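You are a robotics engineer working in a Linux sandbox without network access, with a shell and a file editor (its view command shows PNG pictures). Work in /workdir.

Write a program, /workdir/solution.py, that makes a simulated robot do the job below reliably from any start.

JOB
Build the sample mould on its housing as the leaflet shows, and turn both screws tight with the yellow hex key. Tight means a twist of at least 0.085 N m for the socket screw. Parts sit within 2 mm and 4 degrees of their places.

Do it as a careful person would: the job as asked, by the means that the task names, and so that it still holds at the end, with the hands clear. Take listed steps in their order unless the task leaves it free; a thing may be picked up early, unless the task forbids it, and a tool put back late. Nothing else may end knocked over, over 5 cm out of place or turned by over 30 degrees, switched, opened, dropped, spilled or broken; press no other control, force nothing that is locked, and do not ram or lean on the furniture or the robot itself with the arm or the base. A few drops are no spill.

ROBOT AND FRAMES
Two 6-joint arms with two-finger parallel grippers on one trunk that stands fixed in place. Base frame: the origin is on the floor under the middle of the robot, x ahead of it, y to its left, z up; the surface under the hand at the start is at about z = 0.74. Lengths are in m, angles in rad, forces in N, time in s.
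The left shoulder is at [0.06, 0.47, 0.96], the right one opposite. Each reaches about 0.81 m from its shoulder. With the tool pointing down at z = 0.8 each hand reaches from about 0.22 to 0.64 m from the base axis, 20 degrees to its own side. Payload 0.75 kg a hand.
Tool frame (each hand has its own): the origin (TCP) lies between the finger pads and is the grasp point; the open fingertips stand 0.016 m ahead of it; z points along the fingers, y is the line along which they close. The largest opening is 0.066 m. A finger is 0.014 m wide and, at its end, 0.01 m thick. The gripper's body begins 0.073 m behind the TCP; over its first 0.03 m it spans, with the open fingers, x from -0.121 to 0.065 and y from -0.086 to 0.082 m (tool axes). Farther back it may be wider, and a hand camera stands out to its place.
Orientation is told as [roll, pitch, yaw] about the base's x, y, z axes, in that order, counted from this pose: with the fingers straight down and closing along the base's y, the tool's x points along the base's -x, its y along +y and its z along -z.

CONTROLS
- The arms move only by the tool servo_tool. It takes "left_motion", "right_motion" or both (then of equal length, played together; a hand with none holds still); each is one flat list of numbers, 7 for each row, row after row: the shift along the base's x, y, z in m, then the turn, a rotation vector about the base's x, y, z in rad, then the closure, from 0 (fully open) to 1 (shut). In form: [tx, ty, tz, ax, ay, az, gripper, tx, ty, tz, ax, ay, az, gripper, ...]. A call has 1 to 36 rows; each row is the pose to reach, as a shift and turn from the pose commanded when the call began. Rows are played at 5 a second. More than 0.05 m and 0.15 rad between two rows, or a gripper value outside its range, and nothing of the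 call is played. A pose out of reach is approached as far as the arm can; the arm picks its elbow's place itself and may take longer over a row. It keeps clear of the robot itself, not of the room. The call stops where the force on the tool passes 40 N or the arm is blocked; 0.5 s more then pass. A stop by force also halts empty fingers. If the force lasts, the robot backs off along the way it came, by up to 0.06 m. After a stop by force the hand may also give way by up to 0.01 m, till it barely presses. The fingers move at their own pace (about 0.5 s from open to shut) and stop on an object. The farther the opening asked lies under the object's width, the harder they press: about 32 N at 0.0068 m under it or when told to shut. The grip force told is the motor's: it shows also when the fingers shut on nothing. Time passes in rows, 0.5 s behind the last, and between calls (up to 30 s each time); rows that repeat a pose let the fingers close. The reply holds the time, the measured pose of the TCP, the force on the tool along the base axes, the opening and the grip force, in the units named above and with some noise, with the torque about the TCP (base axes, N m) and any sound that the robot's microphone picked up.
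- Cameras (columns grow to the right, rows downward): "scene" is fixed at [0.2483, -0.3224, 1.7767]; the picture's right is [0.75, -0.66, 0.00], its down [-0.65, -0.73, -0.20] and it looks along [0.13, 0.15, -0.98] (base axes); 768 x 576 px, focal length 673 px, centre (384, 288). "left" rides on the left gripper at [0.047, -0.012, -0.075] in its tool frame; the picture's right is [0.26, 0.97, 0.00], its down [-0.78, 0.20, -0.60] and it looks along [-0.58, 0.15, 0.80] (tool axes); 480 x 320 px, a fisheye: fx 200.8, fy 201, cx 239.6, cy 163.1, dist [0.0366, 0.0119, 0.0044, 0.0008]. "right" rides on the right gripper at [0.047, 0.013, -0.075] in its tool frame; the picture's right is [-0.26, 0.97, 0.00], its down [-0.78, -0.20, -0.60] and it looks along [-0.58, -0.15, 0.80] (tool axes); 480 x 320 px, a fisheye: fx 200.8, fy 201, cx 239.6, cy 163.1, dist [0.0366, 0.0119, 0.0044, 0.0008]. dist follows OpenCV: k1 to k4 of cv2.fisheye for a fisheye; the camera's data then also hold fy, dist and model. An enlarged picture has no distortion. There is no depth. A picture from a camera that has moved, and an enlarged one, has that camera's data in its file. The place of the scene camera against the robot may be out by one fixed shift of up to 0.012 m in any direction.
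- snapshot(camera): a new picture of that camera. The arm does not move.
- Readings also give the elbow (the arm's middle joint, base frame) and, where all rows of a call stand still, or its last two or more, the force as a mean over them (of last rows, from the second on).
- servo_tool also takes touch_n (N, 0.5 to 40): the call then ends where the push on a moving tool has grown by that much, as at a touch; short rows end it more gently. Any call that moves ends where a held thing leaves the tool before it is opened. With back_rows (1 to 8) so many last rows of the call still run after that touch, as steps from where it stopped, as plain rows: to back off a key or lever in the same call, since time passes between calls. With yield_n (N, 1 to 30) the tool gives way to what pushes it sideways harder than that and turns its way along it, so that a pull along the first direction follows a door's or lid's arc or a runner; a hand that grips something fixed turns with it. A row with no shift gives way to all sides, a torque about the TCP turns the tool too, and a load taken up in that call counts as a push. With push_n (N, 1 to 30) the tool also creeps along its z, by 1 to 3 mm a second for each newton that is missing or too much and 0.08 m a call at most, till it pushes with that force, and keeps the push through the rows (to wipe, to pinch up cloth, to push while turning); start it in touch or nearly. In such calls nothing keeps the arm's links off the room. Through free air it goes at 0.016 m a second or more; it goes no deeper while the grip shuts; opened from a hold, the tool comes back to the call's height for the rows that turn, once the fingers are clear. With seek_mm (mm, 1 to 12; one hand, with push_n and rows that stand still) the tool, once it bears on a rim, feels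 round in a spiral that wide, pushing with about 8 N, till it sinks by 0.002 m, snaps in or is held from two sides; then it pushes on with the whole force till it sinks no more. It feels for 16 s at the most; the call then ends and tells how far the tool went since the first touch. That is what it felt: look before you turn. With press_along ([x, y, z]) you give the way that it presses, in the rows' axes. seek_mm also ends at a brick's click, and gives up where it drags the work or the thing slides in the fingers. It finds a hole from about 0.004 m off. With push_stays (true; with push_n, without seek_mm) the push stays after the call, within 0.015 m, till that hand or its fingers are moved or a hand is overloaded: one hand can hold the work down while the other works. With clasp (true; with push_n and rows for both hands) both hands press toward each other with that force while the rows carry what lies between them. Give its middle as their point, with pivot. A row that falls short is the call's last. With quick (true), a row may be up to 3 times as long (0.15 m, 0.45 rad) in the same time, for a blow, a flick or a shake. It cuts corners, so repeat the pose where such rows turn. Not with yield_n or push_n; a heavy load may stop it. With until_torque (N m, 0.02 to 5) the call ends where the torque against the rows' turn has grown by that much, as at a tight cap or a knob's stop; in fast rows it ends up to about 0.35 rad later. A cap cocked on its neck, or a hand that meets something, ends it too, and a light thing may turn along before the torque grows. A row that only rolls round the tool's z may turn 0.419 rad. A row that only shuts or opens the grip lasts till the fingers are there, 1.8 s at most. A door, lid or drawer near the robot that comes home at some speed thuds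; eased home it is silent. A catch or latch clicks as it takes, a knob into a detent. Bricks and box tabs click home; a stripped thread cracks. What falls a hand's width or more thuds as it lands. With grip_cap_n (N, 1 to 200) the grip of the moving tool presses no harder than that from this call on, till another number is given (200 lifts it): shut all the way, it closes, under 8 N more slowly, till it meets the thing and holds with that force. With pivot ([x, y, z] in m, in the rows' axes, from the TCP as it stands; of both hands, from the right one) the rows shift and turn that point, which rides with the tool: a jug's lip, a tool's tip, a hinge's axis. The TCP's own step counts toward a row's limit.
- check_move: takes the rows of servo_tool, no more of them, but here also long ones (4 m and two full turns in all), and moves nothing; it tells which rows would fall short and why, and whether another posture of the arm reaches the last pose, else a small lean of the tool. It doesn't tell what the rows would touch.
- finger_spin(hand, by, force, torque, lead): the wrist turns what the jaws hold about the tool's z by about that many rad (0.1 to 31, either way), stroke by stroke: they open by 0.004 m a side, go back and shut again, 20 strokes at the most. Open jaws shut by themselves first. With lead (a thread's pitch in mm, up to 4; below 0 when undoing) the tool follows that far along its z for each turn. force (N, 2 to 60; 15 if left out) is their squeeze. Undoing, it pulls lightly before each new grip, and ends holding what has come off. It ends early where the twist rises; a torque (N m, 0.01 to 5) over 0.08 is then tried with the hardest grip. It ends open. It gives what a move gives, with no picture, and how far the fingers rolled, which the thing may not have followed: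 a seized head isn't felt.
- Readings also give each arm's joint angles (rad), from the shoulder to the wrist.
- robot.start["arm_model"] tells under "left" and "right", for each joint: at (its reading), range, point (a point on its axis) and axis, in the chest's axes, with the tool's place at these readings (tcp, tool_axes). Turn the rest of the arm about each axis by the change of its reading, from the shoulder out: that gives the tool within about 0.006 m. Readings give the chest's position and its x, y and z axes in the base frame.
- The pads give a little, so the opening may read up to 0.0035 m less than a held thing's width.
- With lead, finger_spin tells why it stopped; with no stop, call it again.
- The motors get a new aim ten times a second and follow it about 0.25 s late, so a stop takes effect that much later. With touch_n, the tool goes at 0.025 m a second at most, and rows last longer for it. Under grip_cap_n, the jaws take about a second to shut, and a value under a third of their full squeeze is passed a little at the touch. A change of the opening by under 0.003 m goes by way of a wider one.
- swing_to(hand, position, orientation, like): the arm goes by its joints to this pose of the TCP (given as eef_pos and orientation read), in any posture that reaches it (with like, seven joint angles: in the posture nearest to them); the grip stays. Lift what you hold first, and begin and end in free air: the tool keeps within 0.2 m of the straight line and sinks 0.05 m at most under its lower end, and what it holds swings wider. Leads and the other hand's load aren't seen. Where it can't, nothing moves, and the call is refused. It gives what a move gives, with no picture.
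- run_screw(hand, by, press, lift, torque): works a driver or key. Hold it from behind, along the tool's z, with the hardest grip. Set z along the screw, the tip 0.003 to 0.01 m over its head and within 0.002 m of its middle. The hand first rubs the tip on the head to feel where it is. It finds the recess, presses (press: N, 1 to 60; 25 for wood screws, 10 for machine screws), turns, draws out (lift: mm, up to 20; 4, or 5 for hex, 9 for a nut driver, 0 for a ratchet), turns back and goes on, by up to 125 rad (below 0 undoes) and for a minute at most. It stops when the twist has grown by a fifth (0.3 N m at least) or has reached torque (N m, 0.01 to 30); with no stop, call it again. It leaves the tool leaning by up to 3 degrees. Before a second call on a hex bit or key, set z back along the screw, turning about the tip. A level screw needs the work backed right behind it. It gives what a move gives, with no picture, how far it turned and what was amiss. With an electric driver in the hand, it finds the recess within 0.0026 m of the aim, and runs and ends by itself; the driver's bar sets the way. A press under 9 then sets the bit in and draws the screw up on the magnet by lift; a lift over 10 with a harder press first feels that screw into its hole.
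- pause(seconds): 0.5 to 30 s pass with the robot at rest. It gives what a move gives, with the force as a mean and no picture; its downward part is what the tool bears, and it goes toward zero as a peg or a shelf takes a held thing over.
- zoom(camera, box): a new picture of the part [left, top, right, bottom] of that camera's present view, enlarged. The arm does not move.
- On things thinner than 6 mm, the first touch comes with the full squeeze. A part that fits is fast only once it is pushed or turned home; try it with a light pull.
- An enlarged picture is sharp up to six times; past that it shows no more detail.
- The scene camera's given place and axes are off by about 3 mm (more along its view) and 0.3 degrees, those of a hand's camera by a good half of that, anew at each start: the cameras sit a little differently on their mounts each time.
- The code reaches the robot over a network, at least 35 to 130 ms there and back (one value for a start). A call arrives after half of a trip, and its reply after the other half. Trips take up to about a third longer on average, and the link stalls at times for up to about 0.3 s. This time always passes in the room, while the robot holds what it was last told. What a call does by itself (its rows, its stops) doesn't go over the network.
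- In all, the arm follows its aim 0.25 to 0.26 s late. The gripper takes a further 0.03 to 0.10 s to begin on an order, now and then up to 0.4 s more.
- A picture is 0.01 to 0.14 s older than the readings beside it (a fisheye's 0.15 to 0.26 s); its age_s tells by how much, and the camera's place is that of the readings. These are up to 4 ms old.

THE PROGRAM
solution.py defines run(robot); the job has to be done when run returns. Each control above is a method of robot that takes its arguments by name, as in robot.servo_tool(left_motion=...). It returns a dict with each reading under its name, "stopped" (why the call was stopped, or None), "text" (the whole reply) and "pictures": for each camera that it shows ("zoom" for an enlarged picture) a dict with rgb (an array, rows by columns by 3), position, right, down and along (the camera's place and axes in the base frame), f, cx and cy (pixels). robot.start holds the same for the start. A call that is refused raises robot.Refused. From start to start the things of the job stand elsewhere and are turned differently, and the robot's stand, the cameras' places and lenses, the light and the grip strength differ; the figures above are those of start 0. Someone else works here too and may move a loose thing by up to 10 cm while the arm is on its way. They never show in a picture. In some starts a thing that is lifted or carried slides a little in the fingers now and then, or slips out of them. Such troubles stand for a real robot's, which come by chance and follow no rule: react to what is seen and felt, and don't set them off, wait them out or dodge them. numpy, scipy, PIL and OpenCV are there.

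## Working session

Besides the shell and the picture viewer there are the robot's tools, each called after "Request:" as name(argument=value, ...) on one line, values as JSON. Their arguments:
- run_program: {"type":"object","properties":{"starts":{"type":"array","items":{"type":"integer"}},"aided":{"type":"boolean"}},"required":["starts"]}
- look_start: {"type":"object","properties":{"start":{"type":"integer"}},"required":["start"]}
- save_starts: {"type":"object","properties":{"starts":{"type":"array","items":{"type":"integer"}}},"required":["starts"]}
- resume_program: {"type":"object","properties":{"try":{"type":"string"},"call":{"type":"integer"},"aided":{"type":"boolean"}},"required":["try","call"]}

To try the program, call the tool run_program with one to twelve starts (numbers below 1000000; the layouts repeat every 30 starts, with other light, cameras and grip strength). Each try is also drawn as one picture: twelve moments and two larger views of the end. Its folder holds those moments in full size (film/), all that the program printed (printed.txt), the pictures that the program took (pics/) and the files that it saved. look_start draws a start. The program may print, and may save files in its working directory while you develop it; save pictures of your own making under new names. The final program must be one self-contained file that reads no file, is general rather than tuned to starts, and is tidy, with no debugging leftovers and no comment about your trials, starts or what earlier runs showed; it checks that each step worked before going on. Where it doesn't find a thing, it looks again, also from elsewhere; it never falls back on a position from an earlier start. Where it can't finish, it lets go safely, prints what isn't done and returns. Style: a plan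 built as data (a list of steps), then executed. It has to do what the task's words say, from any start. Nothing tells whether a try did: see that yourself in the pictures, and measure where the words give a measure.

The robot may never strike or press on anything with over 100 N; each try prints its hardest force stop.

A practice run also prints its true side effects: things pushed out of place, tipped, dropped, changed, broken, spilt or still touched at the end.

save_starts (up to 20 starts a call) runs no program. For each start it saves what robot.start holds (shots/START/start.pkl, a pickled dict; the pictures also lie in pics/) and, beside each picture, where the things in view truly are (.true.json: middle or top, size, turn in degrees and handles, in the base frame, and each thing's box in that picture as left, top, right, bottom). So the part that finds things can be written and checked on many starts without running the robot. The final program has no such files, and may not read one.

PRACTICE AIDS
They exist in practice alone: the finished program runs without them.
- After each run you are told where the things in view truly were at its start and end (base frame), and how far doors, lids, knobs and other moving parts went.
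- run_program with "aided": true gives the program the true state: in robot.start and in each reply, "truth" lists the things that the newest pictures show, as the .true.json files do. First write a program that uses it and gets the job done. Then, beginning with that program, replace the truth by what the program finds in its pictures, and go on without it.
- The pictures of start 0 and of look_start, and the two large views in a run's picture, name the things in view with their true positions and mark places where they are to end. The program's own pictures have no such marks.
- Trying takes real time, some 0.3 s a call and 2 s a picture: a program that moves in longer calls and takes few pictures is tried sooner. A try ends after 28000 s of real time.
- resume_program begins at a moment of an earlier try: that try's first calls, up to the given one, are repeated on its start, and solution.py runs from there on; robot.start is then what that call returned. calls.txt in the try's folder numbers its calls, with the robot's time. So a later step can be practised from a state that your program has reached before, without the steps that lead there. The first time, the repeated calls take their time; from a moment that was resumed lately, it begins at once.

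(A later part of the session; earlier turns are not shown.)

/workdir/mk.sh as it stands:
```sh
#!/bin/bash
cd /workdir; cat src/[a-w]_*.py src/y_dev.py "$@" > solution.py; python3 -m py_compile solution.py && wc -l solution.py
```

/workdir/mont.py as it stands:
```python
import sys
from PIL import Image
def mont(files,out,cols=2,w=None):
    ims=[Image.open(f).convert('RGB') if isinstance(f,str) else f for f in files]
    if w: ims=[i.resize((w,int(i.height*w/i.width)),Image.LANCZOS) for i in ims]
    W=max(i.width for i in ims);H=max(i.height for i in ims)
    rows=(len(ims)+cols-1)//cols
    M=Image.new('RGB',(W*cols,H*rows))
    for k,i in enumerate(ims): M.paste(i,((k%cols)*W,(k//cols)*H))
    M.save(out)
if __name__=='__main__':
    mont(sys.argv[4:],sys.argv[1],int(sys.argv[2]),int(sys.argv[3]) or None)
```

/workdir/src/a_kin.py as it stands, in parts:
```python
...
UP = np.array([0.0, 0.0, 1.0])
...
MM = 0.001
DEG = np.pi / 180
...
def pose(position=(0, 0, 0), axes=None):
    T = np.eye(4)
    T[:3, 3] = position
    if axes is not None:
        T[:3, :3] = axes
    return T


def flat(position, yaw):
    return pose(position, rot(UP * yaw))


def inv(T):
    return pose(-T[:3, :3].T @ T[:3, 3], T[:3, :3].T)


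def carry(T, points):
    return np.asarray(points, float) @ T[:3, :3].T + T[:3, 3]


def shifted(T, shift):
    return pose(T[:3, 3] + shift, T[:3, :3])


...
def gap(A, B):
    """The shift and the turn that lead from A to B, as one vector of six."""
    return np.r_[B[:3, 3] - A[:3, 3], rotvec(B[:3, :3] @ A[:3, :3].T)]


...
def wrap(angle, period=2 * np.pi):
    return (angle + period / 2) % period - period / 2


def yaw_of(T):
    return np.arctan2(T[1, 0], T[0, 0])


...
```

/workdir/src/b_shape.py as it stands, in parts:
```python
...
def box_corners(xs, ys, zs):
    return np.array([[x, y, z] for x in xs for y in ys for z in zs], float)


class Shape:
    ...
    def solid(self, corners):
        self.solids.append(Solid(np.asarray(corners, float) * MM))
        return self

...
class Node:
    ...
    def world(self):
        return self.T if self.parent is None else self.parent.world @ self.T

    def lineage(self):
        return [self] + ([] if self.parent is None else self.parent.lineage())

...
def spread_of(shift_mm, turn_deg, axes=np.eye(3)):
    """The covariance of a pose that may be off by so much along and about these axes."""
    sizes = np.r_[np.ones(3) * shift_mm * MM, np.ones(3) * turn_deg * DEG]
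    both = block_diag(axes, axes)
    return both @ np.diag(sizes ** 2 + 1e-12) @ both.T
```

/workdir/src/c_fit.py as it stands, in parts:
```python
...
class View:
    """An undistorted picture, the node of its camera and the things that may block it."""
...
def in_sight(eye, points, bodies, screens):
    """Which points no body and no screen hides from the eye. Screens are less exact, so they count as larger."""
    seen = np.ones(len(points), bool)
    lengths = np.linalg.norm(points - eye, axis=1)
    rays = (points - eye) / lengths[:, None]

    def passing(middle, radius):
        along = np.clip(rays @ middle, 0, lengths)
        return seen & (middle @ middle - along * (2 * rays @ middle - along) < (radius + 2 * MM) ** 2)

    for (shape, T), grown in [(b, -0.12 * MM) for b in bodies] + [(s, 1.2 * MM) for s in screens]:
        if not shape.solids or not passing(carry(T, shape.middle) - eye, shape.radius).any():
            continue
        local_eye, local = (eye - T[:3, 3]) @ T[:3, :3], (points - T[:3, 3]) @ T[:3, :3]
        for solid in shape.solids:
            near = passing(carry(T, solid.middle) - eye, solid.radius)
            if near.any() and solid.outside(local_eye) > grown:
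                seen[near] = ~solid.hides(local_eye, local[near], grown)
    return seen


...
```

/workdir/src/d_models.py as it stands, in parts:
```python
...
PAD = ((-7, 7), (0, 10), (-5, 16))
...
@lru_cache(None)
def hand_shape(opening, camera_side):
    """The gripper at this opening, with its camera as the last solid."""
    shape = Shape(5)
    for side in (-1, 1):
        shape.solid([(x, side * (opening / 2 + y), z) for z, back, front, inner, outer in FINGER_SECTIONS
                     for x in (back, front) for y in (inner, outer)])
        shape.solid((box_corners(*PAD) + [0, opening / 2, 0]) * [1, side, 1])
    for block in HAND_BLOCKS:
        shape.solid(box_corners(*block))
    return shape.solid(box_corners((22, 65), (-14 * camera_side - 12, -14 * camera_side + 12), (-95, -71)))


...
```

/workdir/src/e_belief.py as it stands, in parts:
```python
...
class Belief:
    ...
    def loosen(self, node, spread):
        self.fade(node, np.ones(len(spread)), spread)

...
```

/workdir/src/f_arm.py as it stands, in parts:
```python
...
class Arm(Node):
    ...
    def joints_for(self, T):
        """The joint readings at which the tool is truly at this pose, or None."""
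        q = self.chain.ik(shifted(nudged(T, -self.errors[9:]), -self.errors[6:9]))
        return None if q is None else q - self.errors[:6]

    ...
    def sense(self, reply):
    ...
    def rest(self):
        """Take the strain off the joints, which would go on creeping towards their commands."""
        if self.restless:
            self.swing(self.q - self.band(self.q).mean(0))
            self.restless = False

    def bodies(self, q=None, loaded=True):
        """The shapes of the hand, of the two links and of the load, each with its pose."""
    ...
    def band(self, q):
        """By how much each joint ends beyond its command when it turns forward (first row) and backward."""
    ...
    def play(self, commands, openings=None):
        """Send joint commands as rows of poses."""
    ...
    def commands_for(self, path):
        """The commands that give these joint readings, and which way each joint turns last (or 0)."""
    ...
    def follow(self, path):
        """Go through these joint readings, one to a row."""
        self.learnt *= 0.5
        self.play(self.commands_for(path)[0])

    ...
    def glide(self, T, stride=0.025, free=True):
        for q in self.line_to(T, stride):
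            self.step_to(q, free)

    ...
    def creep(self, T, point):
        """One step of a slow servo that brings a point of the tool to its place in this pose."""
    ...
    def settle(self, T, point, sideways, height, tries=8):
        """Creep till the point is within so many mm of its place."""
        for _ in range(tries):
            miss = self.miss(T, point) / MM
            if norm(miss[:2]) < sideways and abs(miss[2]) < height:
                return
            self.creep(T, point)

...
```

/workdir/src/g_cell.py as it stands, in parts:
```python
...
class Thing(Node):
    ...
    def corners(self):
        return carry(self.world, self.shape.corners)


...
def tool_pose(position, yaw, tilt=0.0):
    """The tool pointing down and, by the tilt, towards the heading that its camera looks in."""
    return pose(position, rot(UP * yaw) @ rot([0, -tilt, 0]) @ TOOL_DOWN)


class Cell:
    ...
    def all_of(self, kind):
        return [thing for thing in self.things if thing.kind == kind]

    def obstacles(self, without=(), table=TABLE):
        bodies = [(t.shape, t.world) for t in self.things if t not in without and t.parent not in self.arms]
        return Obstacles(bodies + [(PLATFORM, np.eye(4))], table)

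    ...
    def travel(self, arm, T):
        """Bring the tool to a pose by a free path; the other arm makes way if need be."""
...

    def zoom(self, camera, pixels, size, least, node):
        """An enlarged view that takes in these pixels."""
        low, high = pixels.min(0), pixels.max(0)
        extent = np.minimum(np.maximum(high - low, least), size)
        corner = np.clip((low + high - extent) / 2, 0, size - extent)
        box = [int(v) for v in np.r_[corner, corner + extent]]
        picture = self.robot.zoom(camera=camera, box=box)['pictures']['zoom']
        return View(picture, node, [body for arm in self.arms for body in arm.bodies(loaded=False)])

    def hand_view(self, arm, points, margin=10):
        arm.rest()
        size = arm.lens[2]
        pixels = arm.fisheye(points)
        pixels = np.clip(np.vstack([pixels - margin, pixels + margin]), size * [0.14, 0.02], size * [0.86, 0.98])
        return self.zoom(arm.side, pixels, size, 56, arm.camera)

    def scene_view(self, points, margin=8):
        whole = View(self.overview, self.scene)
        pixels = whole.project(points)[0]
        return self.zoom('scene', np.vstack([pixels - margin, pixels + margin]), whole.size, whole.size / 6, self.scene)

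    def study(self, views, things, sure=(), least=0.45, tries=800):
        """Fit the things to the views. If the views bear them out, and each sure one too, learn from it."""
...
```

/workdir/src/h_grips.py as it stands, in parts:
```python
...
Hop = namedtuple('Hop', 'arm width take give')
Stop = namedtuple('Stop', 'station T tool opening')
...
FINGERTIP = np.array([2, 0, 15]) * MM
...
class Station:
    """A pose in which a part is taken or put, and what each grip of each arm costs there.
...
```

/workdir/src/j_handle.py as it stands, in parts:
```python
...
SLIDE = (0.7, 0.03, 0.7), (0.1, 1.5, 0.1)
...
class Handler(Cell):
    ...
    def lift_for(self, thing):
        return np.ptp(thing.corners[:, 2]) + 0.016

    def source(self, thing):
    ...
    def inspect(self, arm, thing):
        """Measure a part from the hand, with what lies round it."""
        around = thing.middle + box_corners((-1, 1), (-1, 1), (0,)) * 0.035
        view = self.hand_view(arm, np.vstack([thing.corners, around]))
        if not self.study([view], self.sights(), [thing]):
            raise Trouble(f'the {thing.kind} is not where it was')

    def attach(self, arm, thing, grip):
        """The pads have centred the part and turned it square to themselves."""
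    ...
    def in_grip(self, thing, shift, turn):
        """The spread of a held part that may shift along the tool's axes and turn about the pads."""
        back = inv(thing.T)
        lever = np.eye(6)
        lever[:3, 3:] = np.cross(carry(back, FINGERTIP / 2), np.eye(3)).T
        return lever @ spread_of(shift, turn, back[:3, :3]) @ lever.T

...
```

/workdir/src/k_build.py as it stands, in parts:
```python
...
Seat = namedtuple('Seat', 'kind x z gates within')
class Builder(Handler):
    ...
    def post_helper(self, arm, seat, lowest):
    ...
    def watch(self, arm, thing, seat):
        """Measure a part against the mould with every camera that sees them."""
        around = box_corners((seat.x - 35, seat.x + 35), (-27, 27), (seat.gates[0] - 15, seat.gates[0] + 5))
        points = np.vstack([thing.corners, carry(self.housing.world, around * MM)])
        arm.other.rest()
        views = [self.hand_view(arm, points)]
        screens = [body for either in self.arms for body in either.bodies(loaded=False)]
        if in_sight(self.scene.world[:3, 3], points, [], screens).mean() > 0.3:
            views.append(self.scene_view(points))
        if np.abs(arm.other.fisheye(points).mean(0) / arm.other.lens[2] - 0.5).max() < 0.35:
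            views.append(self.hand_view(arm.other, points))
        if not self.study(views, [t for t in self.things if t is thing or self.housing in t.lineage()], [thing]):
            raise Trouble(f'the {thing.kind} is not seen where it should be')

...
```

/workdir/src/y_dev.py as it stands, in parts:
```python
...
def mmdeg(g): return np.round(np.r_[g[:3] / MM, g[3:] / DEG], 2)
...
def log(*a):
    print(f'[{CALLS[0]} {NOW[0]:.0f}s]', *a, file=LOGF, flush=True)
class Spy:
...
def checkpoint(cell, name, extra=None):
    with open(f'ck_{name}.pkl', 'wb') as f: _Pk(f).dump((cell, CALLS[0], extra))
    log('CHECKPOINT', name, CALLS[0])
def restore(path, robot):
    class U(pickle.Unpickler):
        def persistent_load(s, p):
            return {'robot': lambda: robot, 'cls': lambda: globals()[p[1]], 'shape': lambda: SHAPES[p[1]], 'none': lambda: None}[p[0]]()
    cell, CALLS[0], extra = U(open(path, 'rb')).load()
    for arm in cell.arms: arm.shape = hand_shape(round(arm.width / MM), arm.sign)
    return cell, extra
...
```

View /workdir/v/a.png

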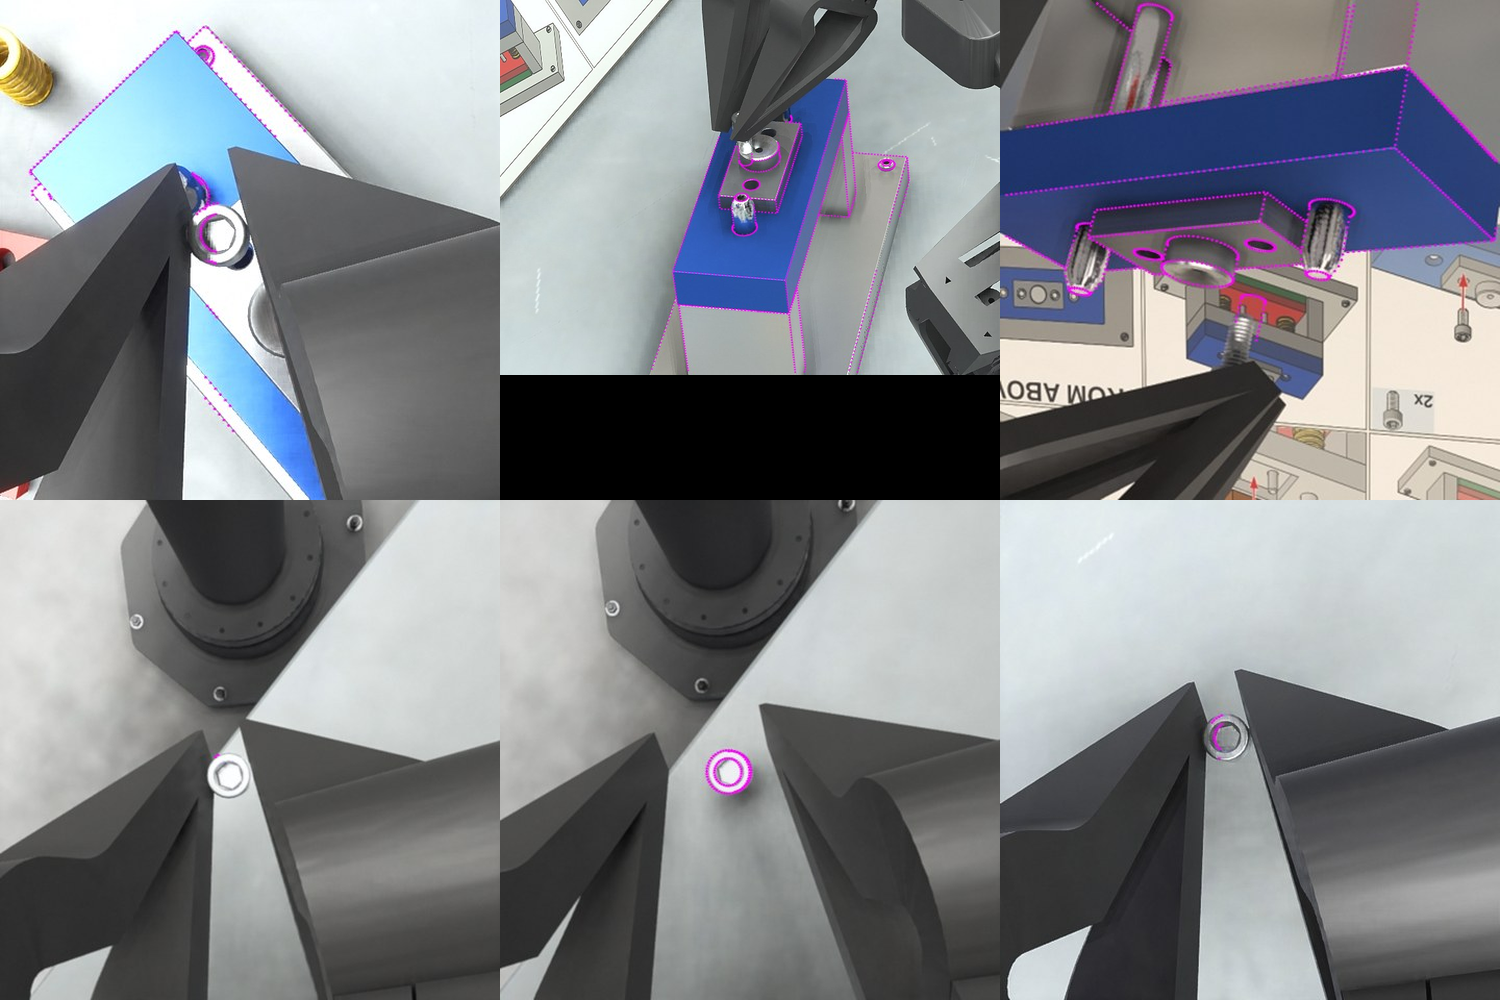

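```bash
cd /workdir; python3 - <<'E'
p='src/d_models.py'; s=open(p).read()
s=s.replace('''def hand_shape(opening, camera_side):
    """The gripper at this opening, with its camera as the last solid."""''','''def hand_shape(opening, camera_side, padded=True):
    """The gripper at this opening. The pads reach farther than the pictures show."""''')
s=s.replace('''        shape.solid((box_corners(*PAD) + [0, opening / 2, 0]) * [1, side, 1])
''','''        if padded:
            shape.solid((box_corners(*PAD) + [0, opening / 2, 0]) * [1, side, 1])
''')
open(p,'w').write(s)
p='src/c_fit.py'; s=open(p).read()
s=s.replace("[(s, 1.2 * MM) for s in screens]","[(s, 0.3 * MM) for s in screens]")
open(p,'w').write(s)
p='src/g_cell.py'; s=open(p).read()
s=s.replace("""        return View(picture, node, [body for arm in self.arms for body in arm.bodies(loaded=False)])
""","""        return View(picture, node, self.screens())
""")
s=s.replace('''    def zoom(self, camera''','''    def screens(self):
        hands = [(hand_shape(round(arm.width / MM), arm.sign, False), arm.T) for arm in self.arms]
        return hands + [body for arm in self.arms for body in arm.bodies()[1:3]]

    def zoom(self, camera''')
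open(p,'w').write(s)
p='src/k_build.py'; s=open(p).read()
s=s.replace("""        screens = [body for either in self.arms for body in either.bodies(loaded=False)]
        if in_sight(self.scene.world[:3, 3], points, [], screens).mean() > 0.3:""","""        if in_sight(self.scene.world[:3, 3], points, [], self.screens()).mean() > 0.3:""")
open(p,'w').write(s)
p='src/j_handle.py'; s=open(p).read()
s=s.replace("""        return np.ptp(thing.corners[:, 2]) + 0.016
""","""        return min(np.ptp(thing.corners[:, 2]), 0.04) + 0.016
""")
open(p,'w').write(s)
E
cat > k0.py <<'E'
def tr(cell,name='socket screw'):
    return [(t['centre'],t['yaw'],t['foot_top_z']) for t in cell.robot.truth if t['name']==name]
def take_key(cell,arm,tilt,yaw_hint):
    key=cell.all_of('key')[0]
    tip=np.array([0,0,86])*MM
    opts=[key.world@flat((0,0,0),y)@tool_pose(np.array([0,0,96])*MM,0,tilt)@pose((0,0,-.003)) for y in (0,np.pi)]
    tool=min(opts,key=lambda T: abs(wrap(yaw_of(T)-np.pi-yaw_hint)))
    st=Station(cell.arms,'key',key.world,cell.obstacles([key],0),.056)
    hop=Hop(arm,.016,Stop(st,key.world,tool,.032),None)
    arm.opening=.032; arm.play([arm.command]*2)
    grip=inv(key.world)@tool
    cell.travel(arm,shifted(tool,UP*.035)); cell.belief.loosen(key,spread_of((2,2,.1),(1.5,1.5,3))); cell.inspect(arm,key)
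    arm.glide(shifted(key.world@grip,UP*.006),.012); cell.inspect(arm,key)
    arm.glide(shifted(key.world@grip,UP*.001)); arm.settle(key.world@grip,FINGERTIP,.7,.8); arm.grip(0); cell.attach(arm,key,grip)
    arm.glide(shifted(arm.T,UP*.055),.012); cell.inspect(arm,key)
    log('key in hand',mmdeg(gap(inv(grip),key.T)))
    return key
class Keying:
    def __init__(s,cell,arm,screw):
        s.cell,s.arm,s.screw,s.key=cell,arm,screw,arm.held; s.aside=np.zeros(2)
        s.top=carry(screw.T,[0,0,.02])/MM
    def aim(s,angle,height):
        return s.cell.housing.world@flat(np.r_[s.top[:2]+s.aside,height]*MM,angle)@inv(s.key.T)
    @property
    def local(s): return inv(s.cell.housing.world)@s.key.world
    @property
    def height(s): return s.local[2,3]/MM
    @property
    def point(s): return s.key.T[:3,3]
    def state(s,*a):
        L=s.local; log(*a,'tip',np.round(L[:3,3]/MM-s.top,2),'yaw',round(yaw_of(L)/DEG,1),'lean',np.round(L[:2,2]/DEG,1),'lag',np.round((s.arm.q-s.arm.command)*1e3,1),'w',s.arm.wrench,'width',s.arm.width)
    def look(s):
        c=s.cell; a=s.arm
        pts=carry(c.housing.world,(s.top+box_corners((-30,30),(-25,25),(-25,35)))*MM)
        a.rest(); a.other.rest()
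        views=[c.hand_view(a,pts),c.scene_view(pts),c.hand_view(a.other,pts)]
        c.study(views,[t for t in c.things if t is s.key or c.housing in t.lineage()])
        s.top=carry(s.screw.T,[0,0,.02])/MM
        log('   truth',tr(c),tr(c,'t-handle hex key'))
    def peek(s):
        c=s.cell; pts=carry(c.housing.world,(s.top+box_corners((-15,15),(-15,15),(-15,25)))*MM)
        v=c.hand_view(s.arm.other,pts); cv2.imwrite(f'ov/{v.tag}_p.jpg',v.rgb[...,::-1]); log('   truth',tr(c))
E
cat > e14.py <<'E'
def run(robot):
    cell,_=restore('/workdir/runs/020_start3/ck_4.pkl',Spy(robot)); L,R=cell.arms
    try:
        key=take_key(cell,R,0,-1.5)
        screw=[t for t in cell.all_of('screw') if t.T[0,3]>0][0]
        K=Keying(cell,R,screw)
        for a in np.arange(0,360,45)*DEG:
            q=R.joints_for(K.aim(a,K.top[2]+5)); log(a/DEG,q)
        a0=min(np.arange(0,360,5)*DEG,key=lambda a: abs(R.joints_for(K.aim(a,K.top[2]+5))[5]*R.chain.sign+2.0))
        cell.travel(R,K.aim(a0-1.5,K.top[2]+15))
        cell.post_helper(R,Seat('screw',18,86,(K.top[2],),.3),K.aim(a0,K.top[2]))
        cell.belief.loosen(key,cell.in_grip(key,*SLIDE)); K.look(); K.state('A')
        R.follow([R.joints_for(K.aim(a,K.top[2]+12)) for a in np.linspace(a0-1.5,a0,14)]); K.look(); K.state('B')
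        R.glide(K.aim(a0,K.top[2]+3),.006); R.settle(K.aim(a0,K.top[2]+2.5),K.point,.4,1); K.look(); K.state('C')
        checkpoint(cell,'k',(a0,))
    except Trouble as e:
        log('TROUBLE',e); print('TROUBLE',e)
E
./mk.sh k0.py e14.py
```

```text
1752 solution.py
```

Request:
resume_program(try="020_start3", call=275, aided=true)

```text
start 3: the program ran to its end; ended at 366 s after 47 calls; force stops 0; side effects: md key is still touched; picture: runs/021_start3/film.png
truly, at the start (base frame, m): ejector plate middle [0.391, 0.129, 0.745], turned 139.0 degrees; retainer plate middle [0.605, 0.188, 0.745], turned -52.0 degrees; core plate middle [0.564, 0.032, 0.75], turned 70.0 degrees; core insert middle [0.329, -0.195, 0.748], turned 43.0 degrees; cavity plate middle [0.477, -0.447, 0.75], turned -103.0 degrees; sprue bush middle [0.268, -0.494, 0.753], turned -156.0 degrees; ejector pin middle [0.33, 0.005, 0.78], turned -90.0 degrees; return spring middle [0.43, 0.231, 0.754], turned 92.0 degrees; ejector pin middle [0.33, -0.032, 0.78], turned -90.0 degrees; return spring middle [0.372, -0.271, 0.754], turned 146.0 degrees; socket screw middle [0.28, -0.163, 0.75], turned 79.0 degrees; socket screw middle [0.392, -0.306, 0.75], turned -14.0 degrees; t-handle hex key middle [0.42, -0.58, 0.796], turned -90.0 degrees
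truly, at the end (base frame, m): ejector plate middle [0.391, 0.129, 0.745], turned 139.0 degrees; retainer plate middle [0.605, 0.188, 0.745], turned -52.0 degrees; core plate middle [0.564, 0.032, 0.75], turned 70.0 degrees; core insert middle [0.329, -0.195, 0.748], turned 43.0 degrees; cavity plate middle [0.5, -0.2, 0.816], turned -90.0 degrees; sprue bush middle [0.5, -0.2, 0.828], turned 90.0 degrees; ejector pin middle [0.33, 0.005, 0.78], turned -90.0 degrees; return spring middle [0.43, 0.231, 0.754], turned 92.0 degrees; ejector pin middle [0.33, -0.032, 0.78], turned -90.0 degrees; return spring middle [0.372, -0.271, 0.754], turned 146.0 degrees; socket screw middle [0.503, -0.176, 0.844], turned -1.0 degrees; socket screw middle [0.5, -0.218, 0.835], turned 157.0 degrees; t-handle hex key middle [0.5, -0.218, 0.899], turned 140.0 degrees; leaflet middle [0.807, -0.214, 0.873], turned -97.0 degrees
```

```bash
cd /workdir; cut -c1-260 runs/021_start3/log.txt; python3 mont.py v/a.png 4 400 runs/021_start3/ov/*; head -3 runs/021_start3/calls.txt; tail -2 runs/021_start3/calls.txt
```

```text
[279 321s] fit ['0279_r'] Q=0.74 cpu=0.3 key sta:0.78/67 key:0.69/129 | key[0.0, 4.3, 0.0, 1.8, 1.0, 0.9] right[-1.9, 0.3, 1.0, 0.0, 0.2, 0.2]
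[285 326s] fit ['0285_r'] Q=0.70 cpu=0.2 screw r:0.22/7 key sta:0.73/51 key:0.68/123 | key[-0.7, -0.0, 0.0, -0.0, 0.2, -0.1]
[290 332s] grip right 0.0 -> 15.4 [-0.69 -0.41 -0.17 -0.12  0.11  0.01]
[298 338s] fit ['0298_r'] Q=0.68 cpu=0.2 screw r:0.62/42 key sta:0.73/41 key:0.64/153 | key[-0.5, 0.1, 0.9, -0.1, 0.6, -0.2]
[298 338s] key in hand [ 0.5   0.1  -0.28  0.07  0.66  0.24]
[298 338s] 0.0 [0.5191 0.5391 1.1551 0.0239 1.4224 2.0395]
[298 338s] 45.0 [0.5189 0.5302 1.1702 0.0237 1.4075 1.2541]
[298 338s] 90.0 [0.5157 0.5241 1.1804 0.0299 1.3969 0.4647]
[298 338s] 135.0 [ 0.5112  0.5244  1.1799  0.0389  1.397  -0.3265]
[298 338s] 180.0 [ 0.5081  0.5309  1.1689  0.0453  1.4076 -1.1158]
[298 338s] 225.0 [ 0.5083  0.5398  1.1538  0.0453  1.4226 -1.9009]
[298 338s] 270.0 [ 0.5115  0.546   1.1434  0.0391  1.4332 -2.6823]
[298 338s] 315.0 [0.516  0.5457 1.1439 0.0303 1.4331 2.821 ]
[305 349s] fit ['0303_r', '0304_s', '0305_l'] Q=0.62 cpu=1.5 housing:0.67/812 key:0.65/373 cavity :0.78/1004 bush:0.40/793 screw:0.36/345 screw:0.69/308 | key[2.4, -0.1, -0.3, -0.0, -1.2, 0.2] right[-0.5, 0.0, 0.7, 0.0, 0.0, -0.1] left[-0.8, 1.4, 0.6, 0.2, -0.
[305 349s]    truth [([0.503, -0.176, 0.844], -1.0, [0.834, 0.854]), ([0.5, -0.218, 0.835], 157.0, [0.825, 0.845])] [([0.503, -0.216, 0.913], 55.0, [0.86, 0.966])]
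[305 349s] A tip [-3.4   4.16 15.71] yaw 144.8 lean [ 0.8 -1.5] lag [ 0.2 24.8  5.5 -3.3  1.1  2.1] w [ 3.6   1.5   0.3  -0.02  0.17  0.03] width 0.0147
[310 356s] fit ['0308_r', '0309_s', '0310_l'] Q=0.64 cpu=1.5 housing:0.68/827 key:0.65/404 cavity :0.78/999 bush:0.40/640 screw:0.37/243 screw:0.75/265 | 
[310 356s]    truth [([0.503, -0.176, 0.844], -1.0, [0.834, 0.854]), ([0.5, -0.218, 0.835], 157.0, [0.825, 0.845])] [([0.499, -0.219, 0.907], 140.0, [0.855, 0.96])]
[310 356s] B tip [ 2.21 -1.31 10.37] yaw -129.9 lean [-0.6 -0.3] lag [-0.6 24.6  6.9 -1.6 -0.6 -1.7] w [-3.3  -2.5  -3.2   0.15 -0.09  0.03] width 0.0147
[322 365s] fit ['0320_r', '0321_s', '0322_l'] Q=0.64 cpu=0.8 housing:0.68/837 key:0.64/432 cavity :0.77/991 bush:0.42/634 screw:0.38/241 screw:0.74/259 | 
[322 365s]    truth [([0.503, -0.176, 0.844], -1.0, [0.834, 0.854]), ([0.5, -0.218, 0.835], 157.0, [0.825, 0.845])] [([0.5, -0.218, 0.899], 140.0, [0.846, 0.951])]
[322 365s] C tip [ 0.53 -0.08  1.77] yaw -130.1 lean [-0.3  0. ] lag [-0.1 24.3  7.3 -1.9 -3.8 -1.3] w [ 2.    1.   -1.1   0.08 -0.04 -0.01] width 0.0147
[322 365s] CHECKPOINT k 322
1 4.7 s servo_tool
2 11.3 s servo_tool
3 11.3 s snapshot
321 365.5 s zoom
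322 365.6 s zoom
```

View /workdir/v/a.png

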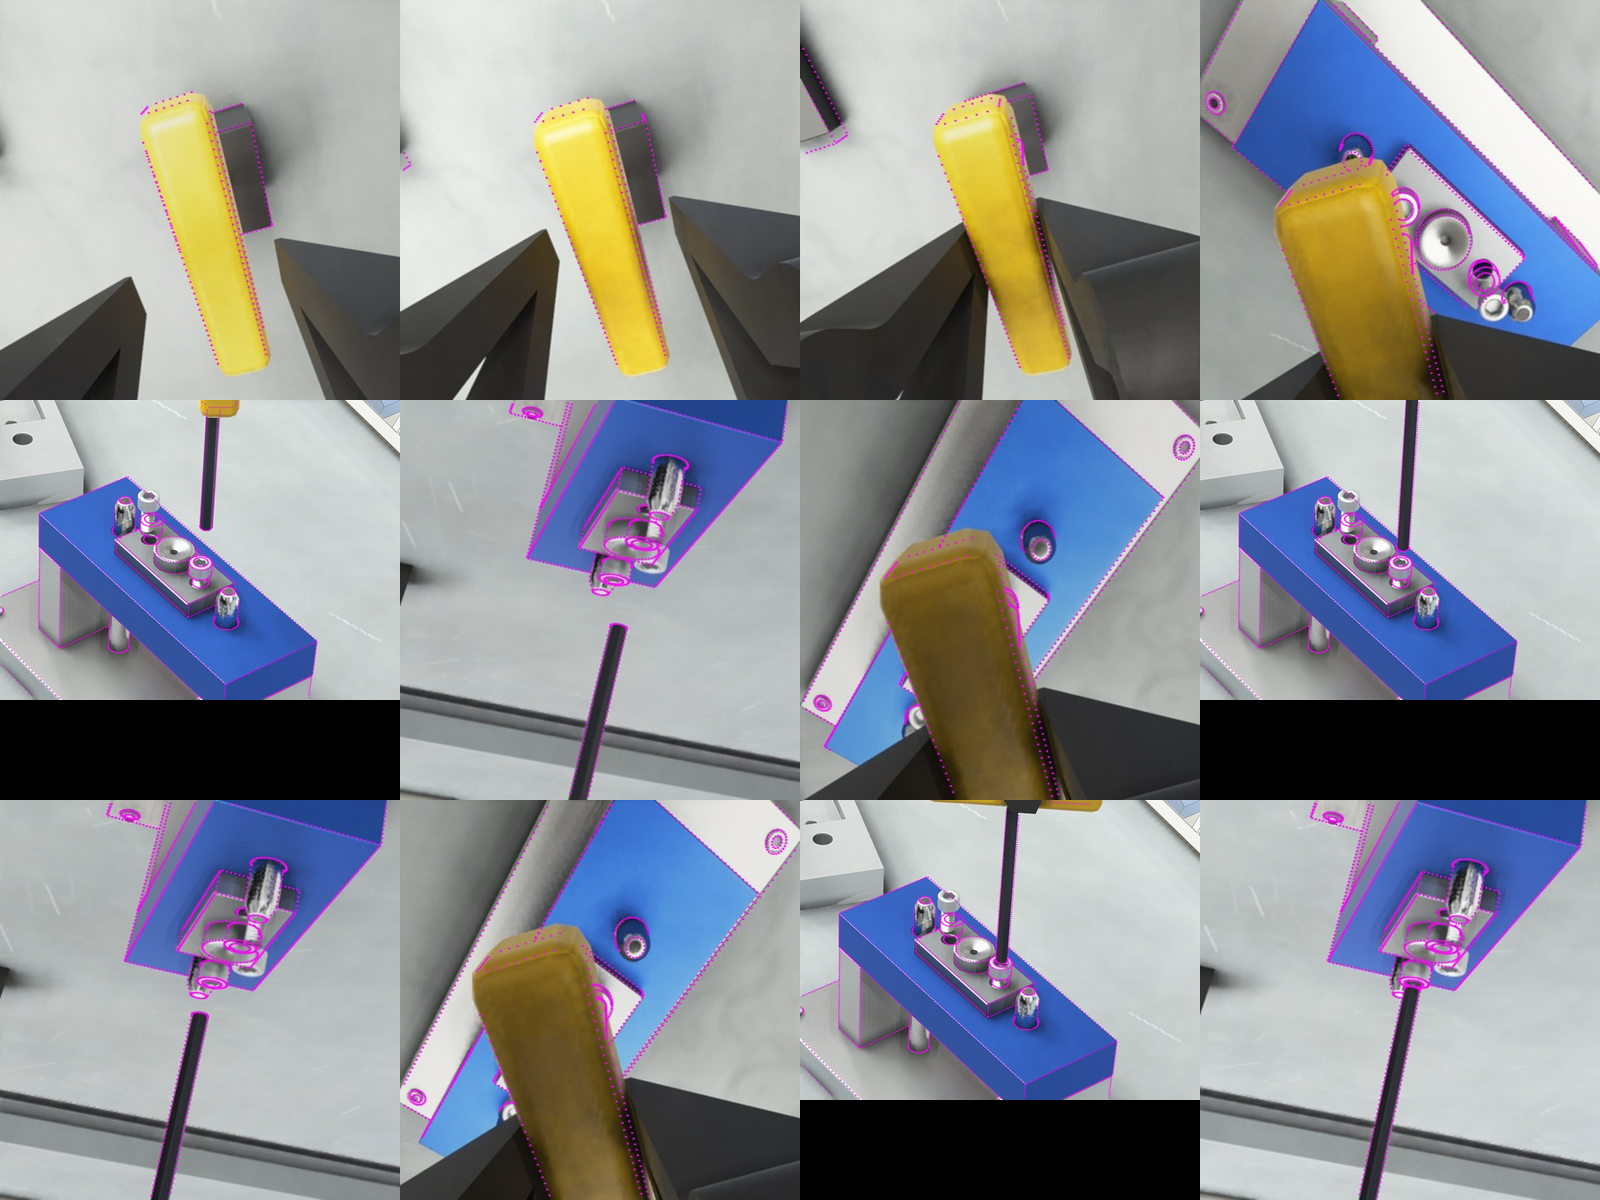

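```bash
cd /workdir; ls runs/021_start3/film runs/021_start3/pics | head -40; diff <(head -275 runs/021_start3/calls.txt) <(head -275 runs/020_start3/calls.txt) | head -8; sed -n '273,300p' runs/021_start3/calls.txt | tr '\n' ';'
```

```text
runs/021_start3/film:
00_0s.png
01_23s.png
02_49s.png
03_68s.png
04_93s.png
05_110s.png
06_139s.png
07_169s.png
08_211s.png
09_249s.png
10_312s.png
11_366s.png

runs/021_start3/pics:
311_zoom.json
311_zoom.png
315_zoom.json
315_zoom.png
321_zoom.json
321_zoom.png
335_zoom.json
335_zoom.png
341_zoom.json
341_zoom.png
342_zoom.json
342_zoom.png
343_zoom.json
343_zoom.png
346_zoom.json
346_zoom.png
347_zoom.json
347_zoom.png
348_zoom.json
348_zoom.png
358_zoom.json
358_zoom.png
359_zoom.json
359_zoom.png
360_zoom.json
3c3
< 3 11.3 s snapshot
---
> 3 11.4 s snapshot
5,275c5,275
< 5 17.7 s swing_to
< 6 17.8 s zoom
< 7 18.1 s zoom
273 315.1 s zoom;274 315.2 s zoom;275 315.3 s zoom;276 316.5 s servo_tool;277 320.5 s servo_tool;278 321.4 s swing_to;279 321.4 s zoom;280 322.6 s swing_to;281 323.5 s swing_to;282 324.4 s swing_to;283 325.2 s swing_to;284 326.1 s swing_to;285 326.2 s zoom;286 327.3 s swing_to;287 328.1 s swing_to;288 328.9 s swing_to;289 329.8 s swing_to;290 332.0 s servo_tool;291 332.9 s swing_to;292 333.7 s swing_to;293 334.6 s swing_to;294 335.4 s swing_to;295 336.2 s swing_to;296 337.1 s swing_to;297 338.0 s swing_to;298 338.1 s zoom;299 344.4 s servo_tool;300 347.5 s servo_tool;
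```

View /workdir/runs/021_start3/film.png

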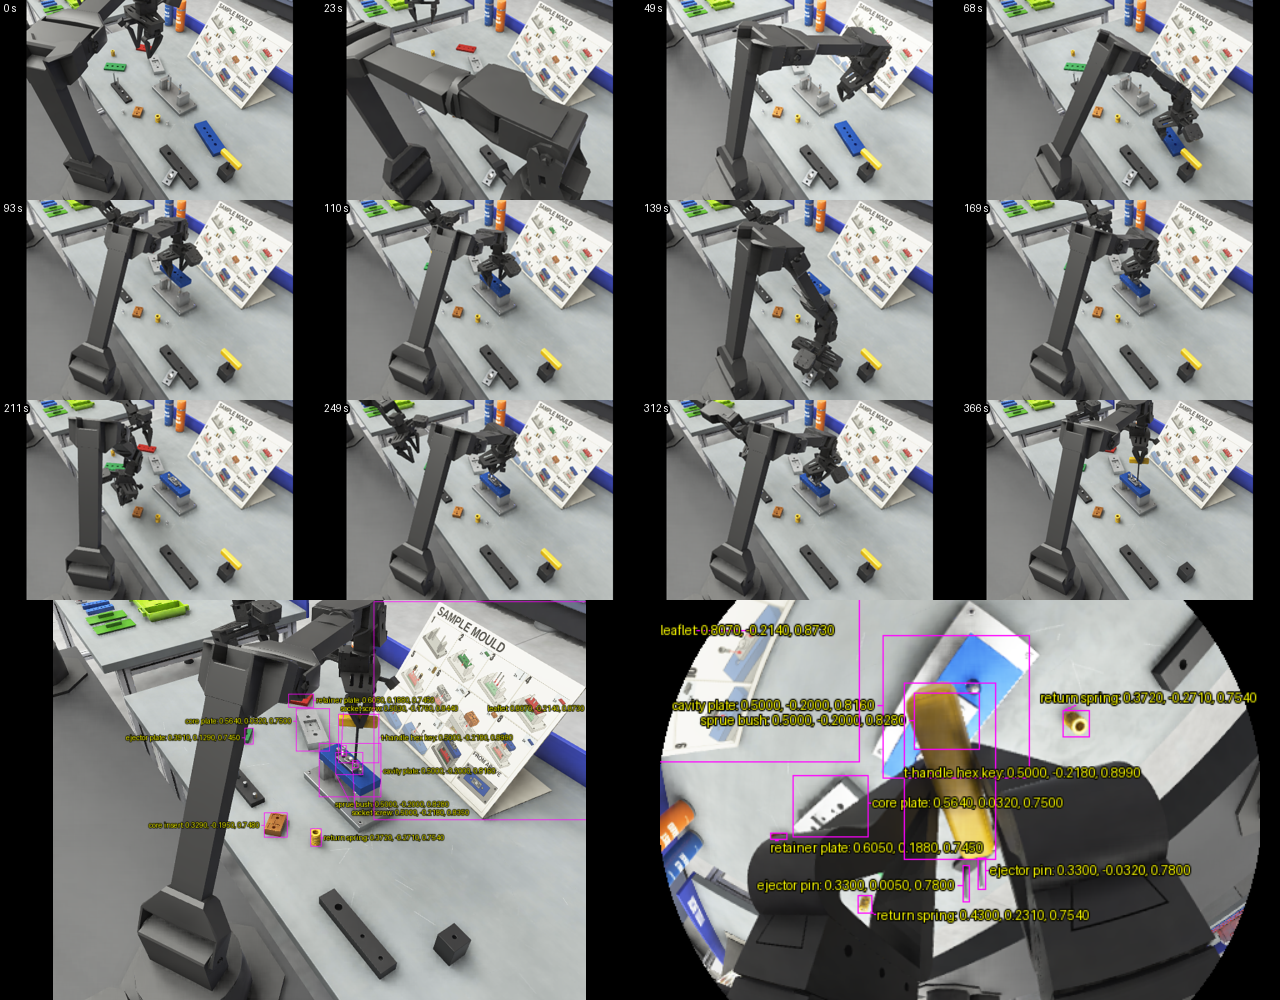

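```bash
cd /workdir; cat >> k0.py <<'E'
    def sink(s,angle,n=8):
        stalls=0
        for k in range(n):
            h=s.height; s.arm.creep(s.aim(angle,h-2-1.5*stalls),s.point); s.state('  sink')
            stalls=stalls+1 if h-s.height<.3 else 0
            if stalls>2: break
    def turn(s,a0,a1,press):
        n=int(abs(a1-a0)/.13)+2
        h=s.height
        path=[s.arm.joints_for(s.aim(a,h)) for a in np.linspace(a0,a1,n)[1:]]
        cmds=s.arm.commands_for(path)[0]
        for c,q in zip(cmds,path):
            if press: c[1]=max(c[1],q[1]-s.arm.band(q)[0][1])+press*1e-3 if s.coax else c[1]+press*1e-3
        s.arm.play(cmds)
E
cat > e15.py <<'E'
def run(robot):
    cell,(a0,)=restore('/workdir/runs/021_start3/ck_k.pkl',Spy(robot)); L,R=cell.arms
    try:
        for a in cell.arms: a.sense(robot.start)
        screw=[t for t in cell.all_of('screw') if t.T[0,3]>0][0]
        cell.things=[t for t in cell.things if t.kind!='screw' or t is screw]
        K=Keying(cell,R,screw); K.coax=True
        K.look(); K.state('start')
        for stroke in range(2):
            R.settle(K.aim(a0,K.top[2]+1.5),K.point,.35,1); K.state('settled')
            K.sink(a0); K.peek()
            a=a0
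            for d in (20,20,20,60,60,60):
                K.turn(a,a-d*DEG,3); a-=d*DEG; K.state('turned'); K.peek()
            R.glide(K.aim(a,K.top[2]+3),free=False); K.state('lifted'); K.peek()
            K.turn(a,a0,0); K.state('back'); K.look()
    except Trouble as e:
        log('TROUBLE',e); print('TROUBLE',e)
E
./mk.sh k0.py e15.py
```

```text
1767 solution.py
```

Request:
resume_program(try="021_start3", call=322, aided=true)

```text
start 3: the program ran to its end; ended at 431 s after 67 calls; force stops 0; side effects: md key is still touched; picture: runs/022_start3/film.png
truly, at the start (base frame, m): ejector plate middle [0.391, 0.129, 0.745], turned 139.0 degrees; retainer plate middle [0.605, 0.188, 0.745], turned -52.0 degrees; core plate middle [0.564, 0.032, 0.75], turned 70.0 degrees; core insert middle [0.329, -0.195, 0.748], turned 43.0 degrees; cavity plate middle [0.477, -0.447, 0.75], turned -103.0 degrees; sprue bush middle [0.268, -0.494, 0.753], turned -156.0 degrees; ejector pin middle [0.33, 0.005, 0.78], turned -90.0 degrees; return spring middle [0.43, 0.231, 0.754], turned 92.0 degrees; ejector pin middle [0.33, -0.032, 0.78], turned -90.0 degrees; return spring middle [0.372, -0.271, 0.754], turned 146.0 degrees; socket screw middle [0.28, -0.163, 0.75], turned 79.0 degrees; socket screw middle [0.392, -0.306, 0.75], turned -14.0 degrees; t-handle hex key middle [0.42, -0.58, 0.796], turned -90.0 degrees
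truly, at the end (base frame, m): ejector plate middle [0.391, 0.129, 0.745], turned 139.0 degrees; retainer plate middle [0.605, 0.188, 0.745], turned -52.0 degrees; core plate middle [0.564, 0.032, 0.75], turned 70.0 degrees; core insert middle [0.329, -0.195, 0.748], turned 43.0 degrees; cavity plate middle [0.5, -0.2, 0.816], turned -90.0 degrees; sprue bush middle [0.499, -0.2, 0.828], turned 90.0 degrees; ejector pin middle [0.33, 0.005, 0.78], turned -90.0 degrees; return spring middle [0.43, 0.231, 0.754], turned 92.0 degrees; ejector pin middle [0.33, -0.032, 0.78], turned -90.0 degrees; return spring middle [0.372, -0.271, 0.754], turned 146.0 degrees; socket screw middle [0.502, -0.176, 0.844], turned -1.0 degrees; socket screw middle [0.5, -0.218, 0.834], turned 92.0 degrees; t-handle hex key middle [0.498, -0.218, 0.896], turned 140.0 degrees; leaflet middle [0.807, -0.214, 0.873], turned -97.0 degrees
[ WARN:0@62.863] global loadsave.cpp:1063 imwrite_ Unsupported depth image for selected encoder is fallbacked to CV_8U.
```

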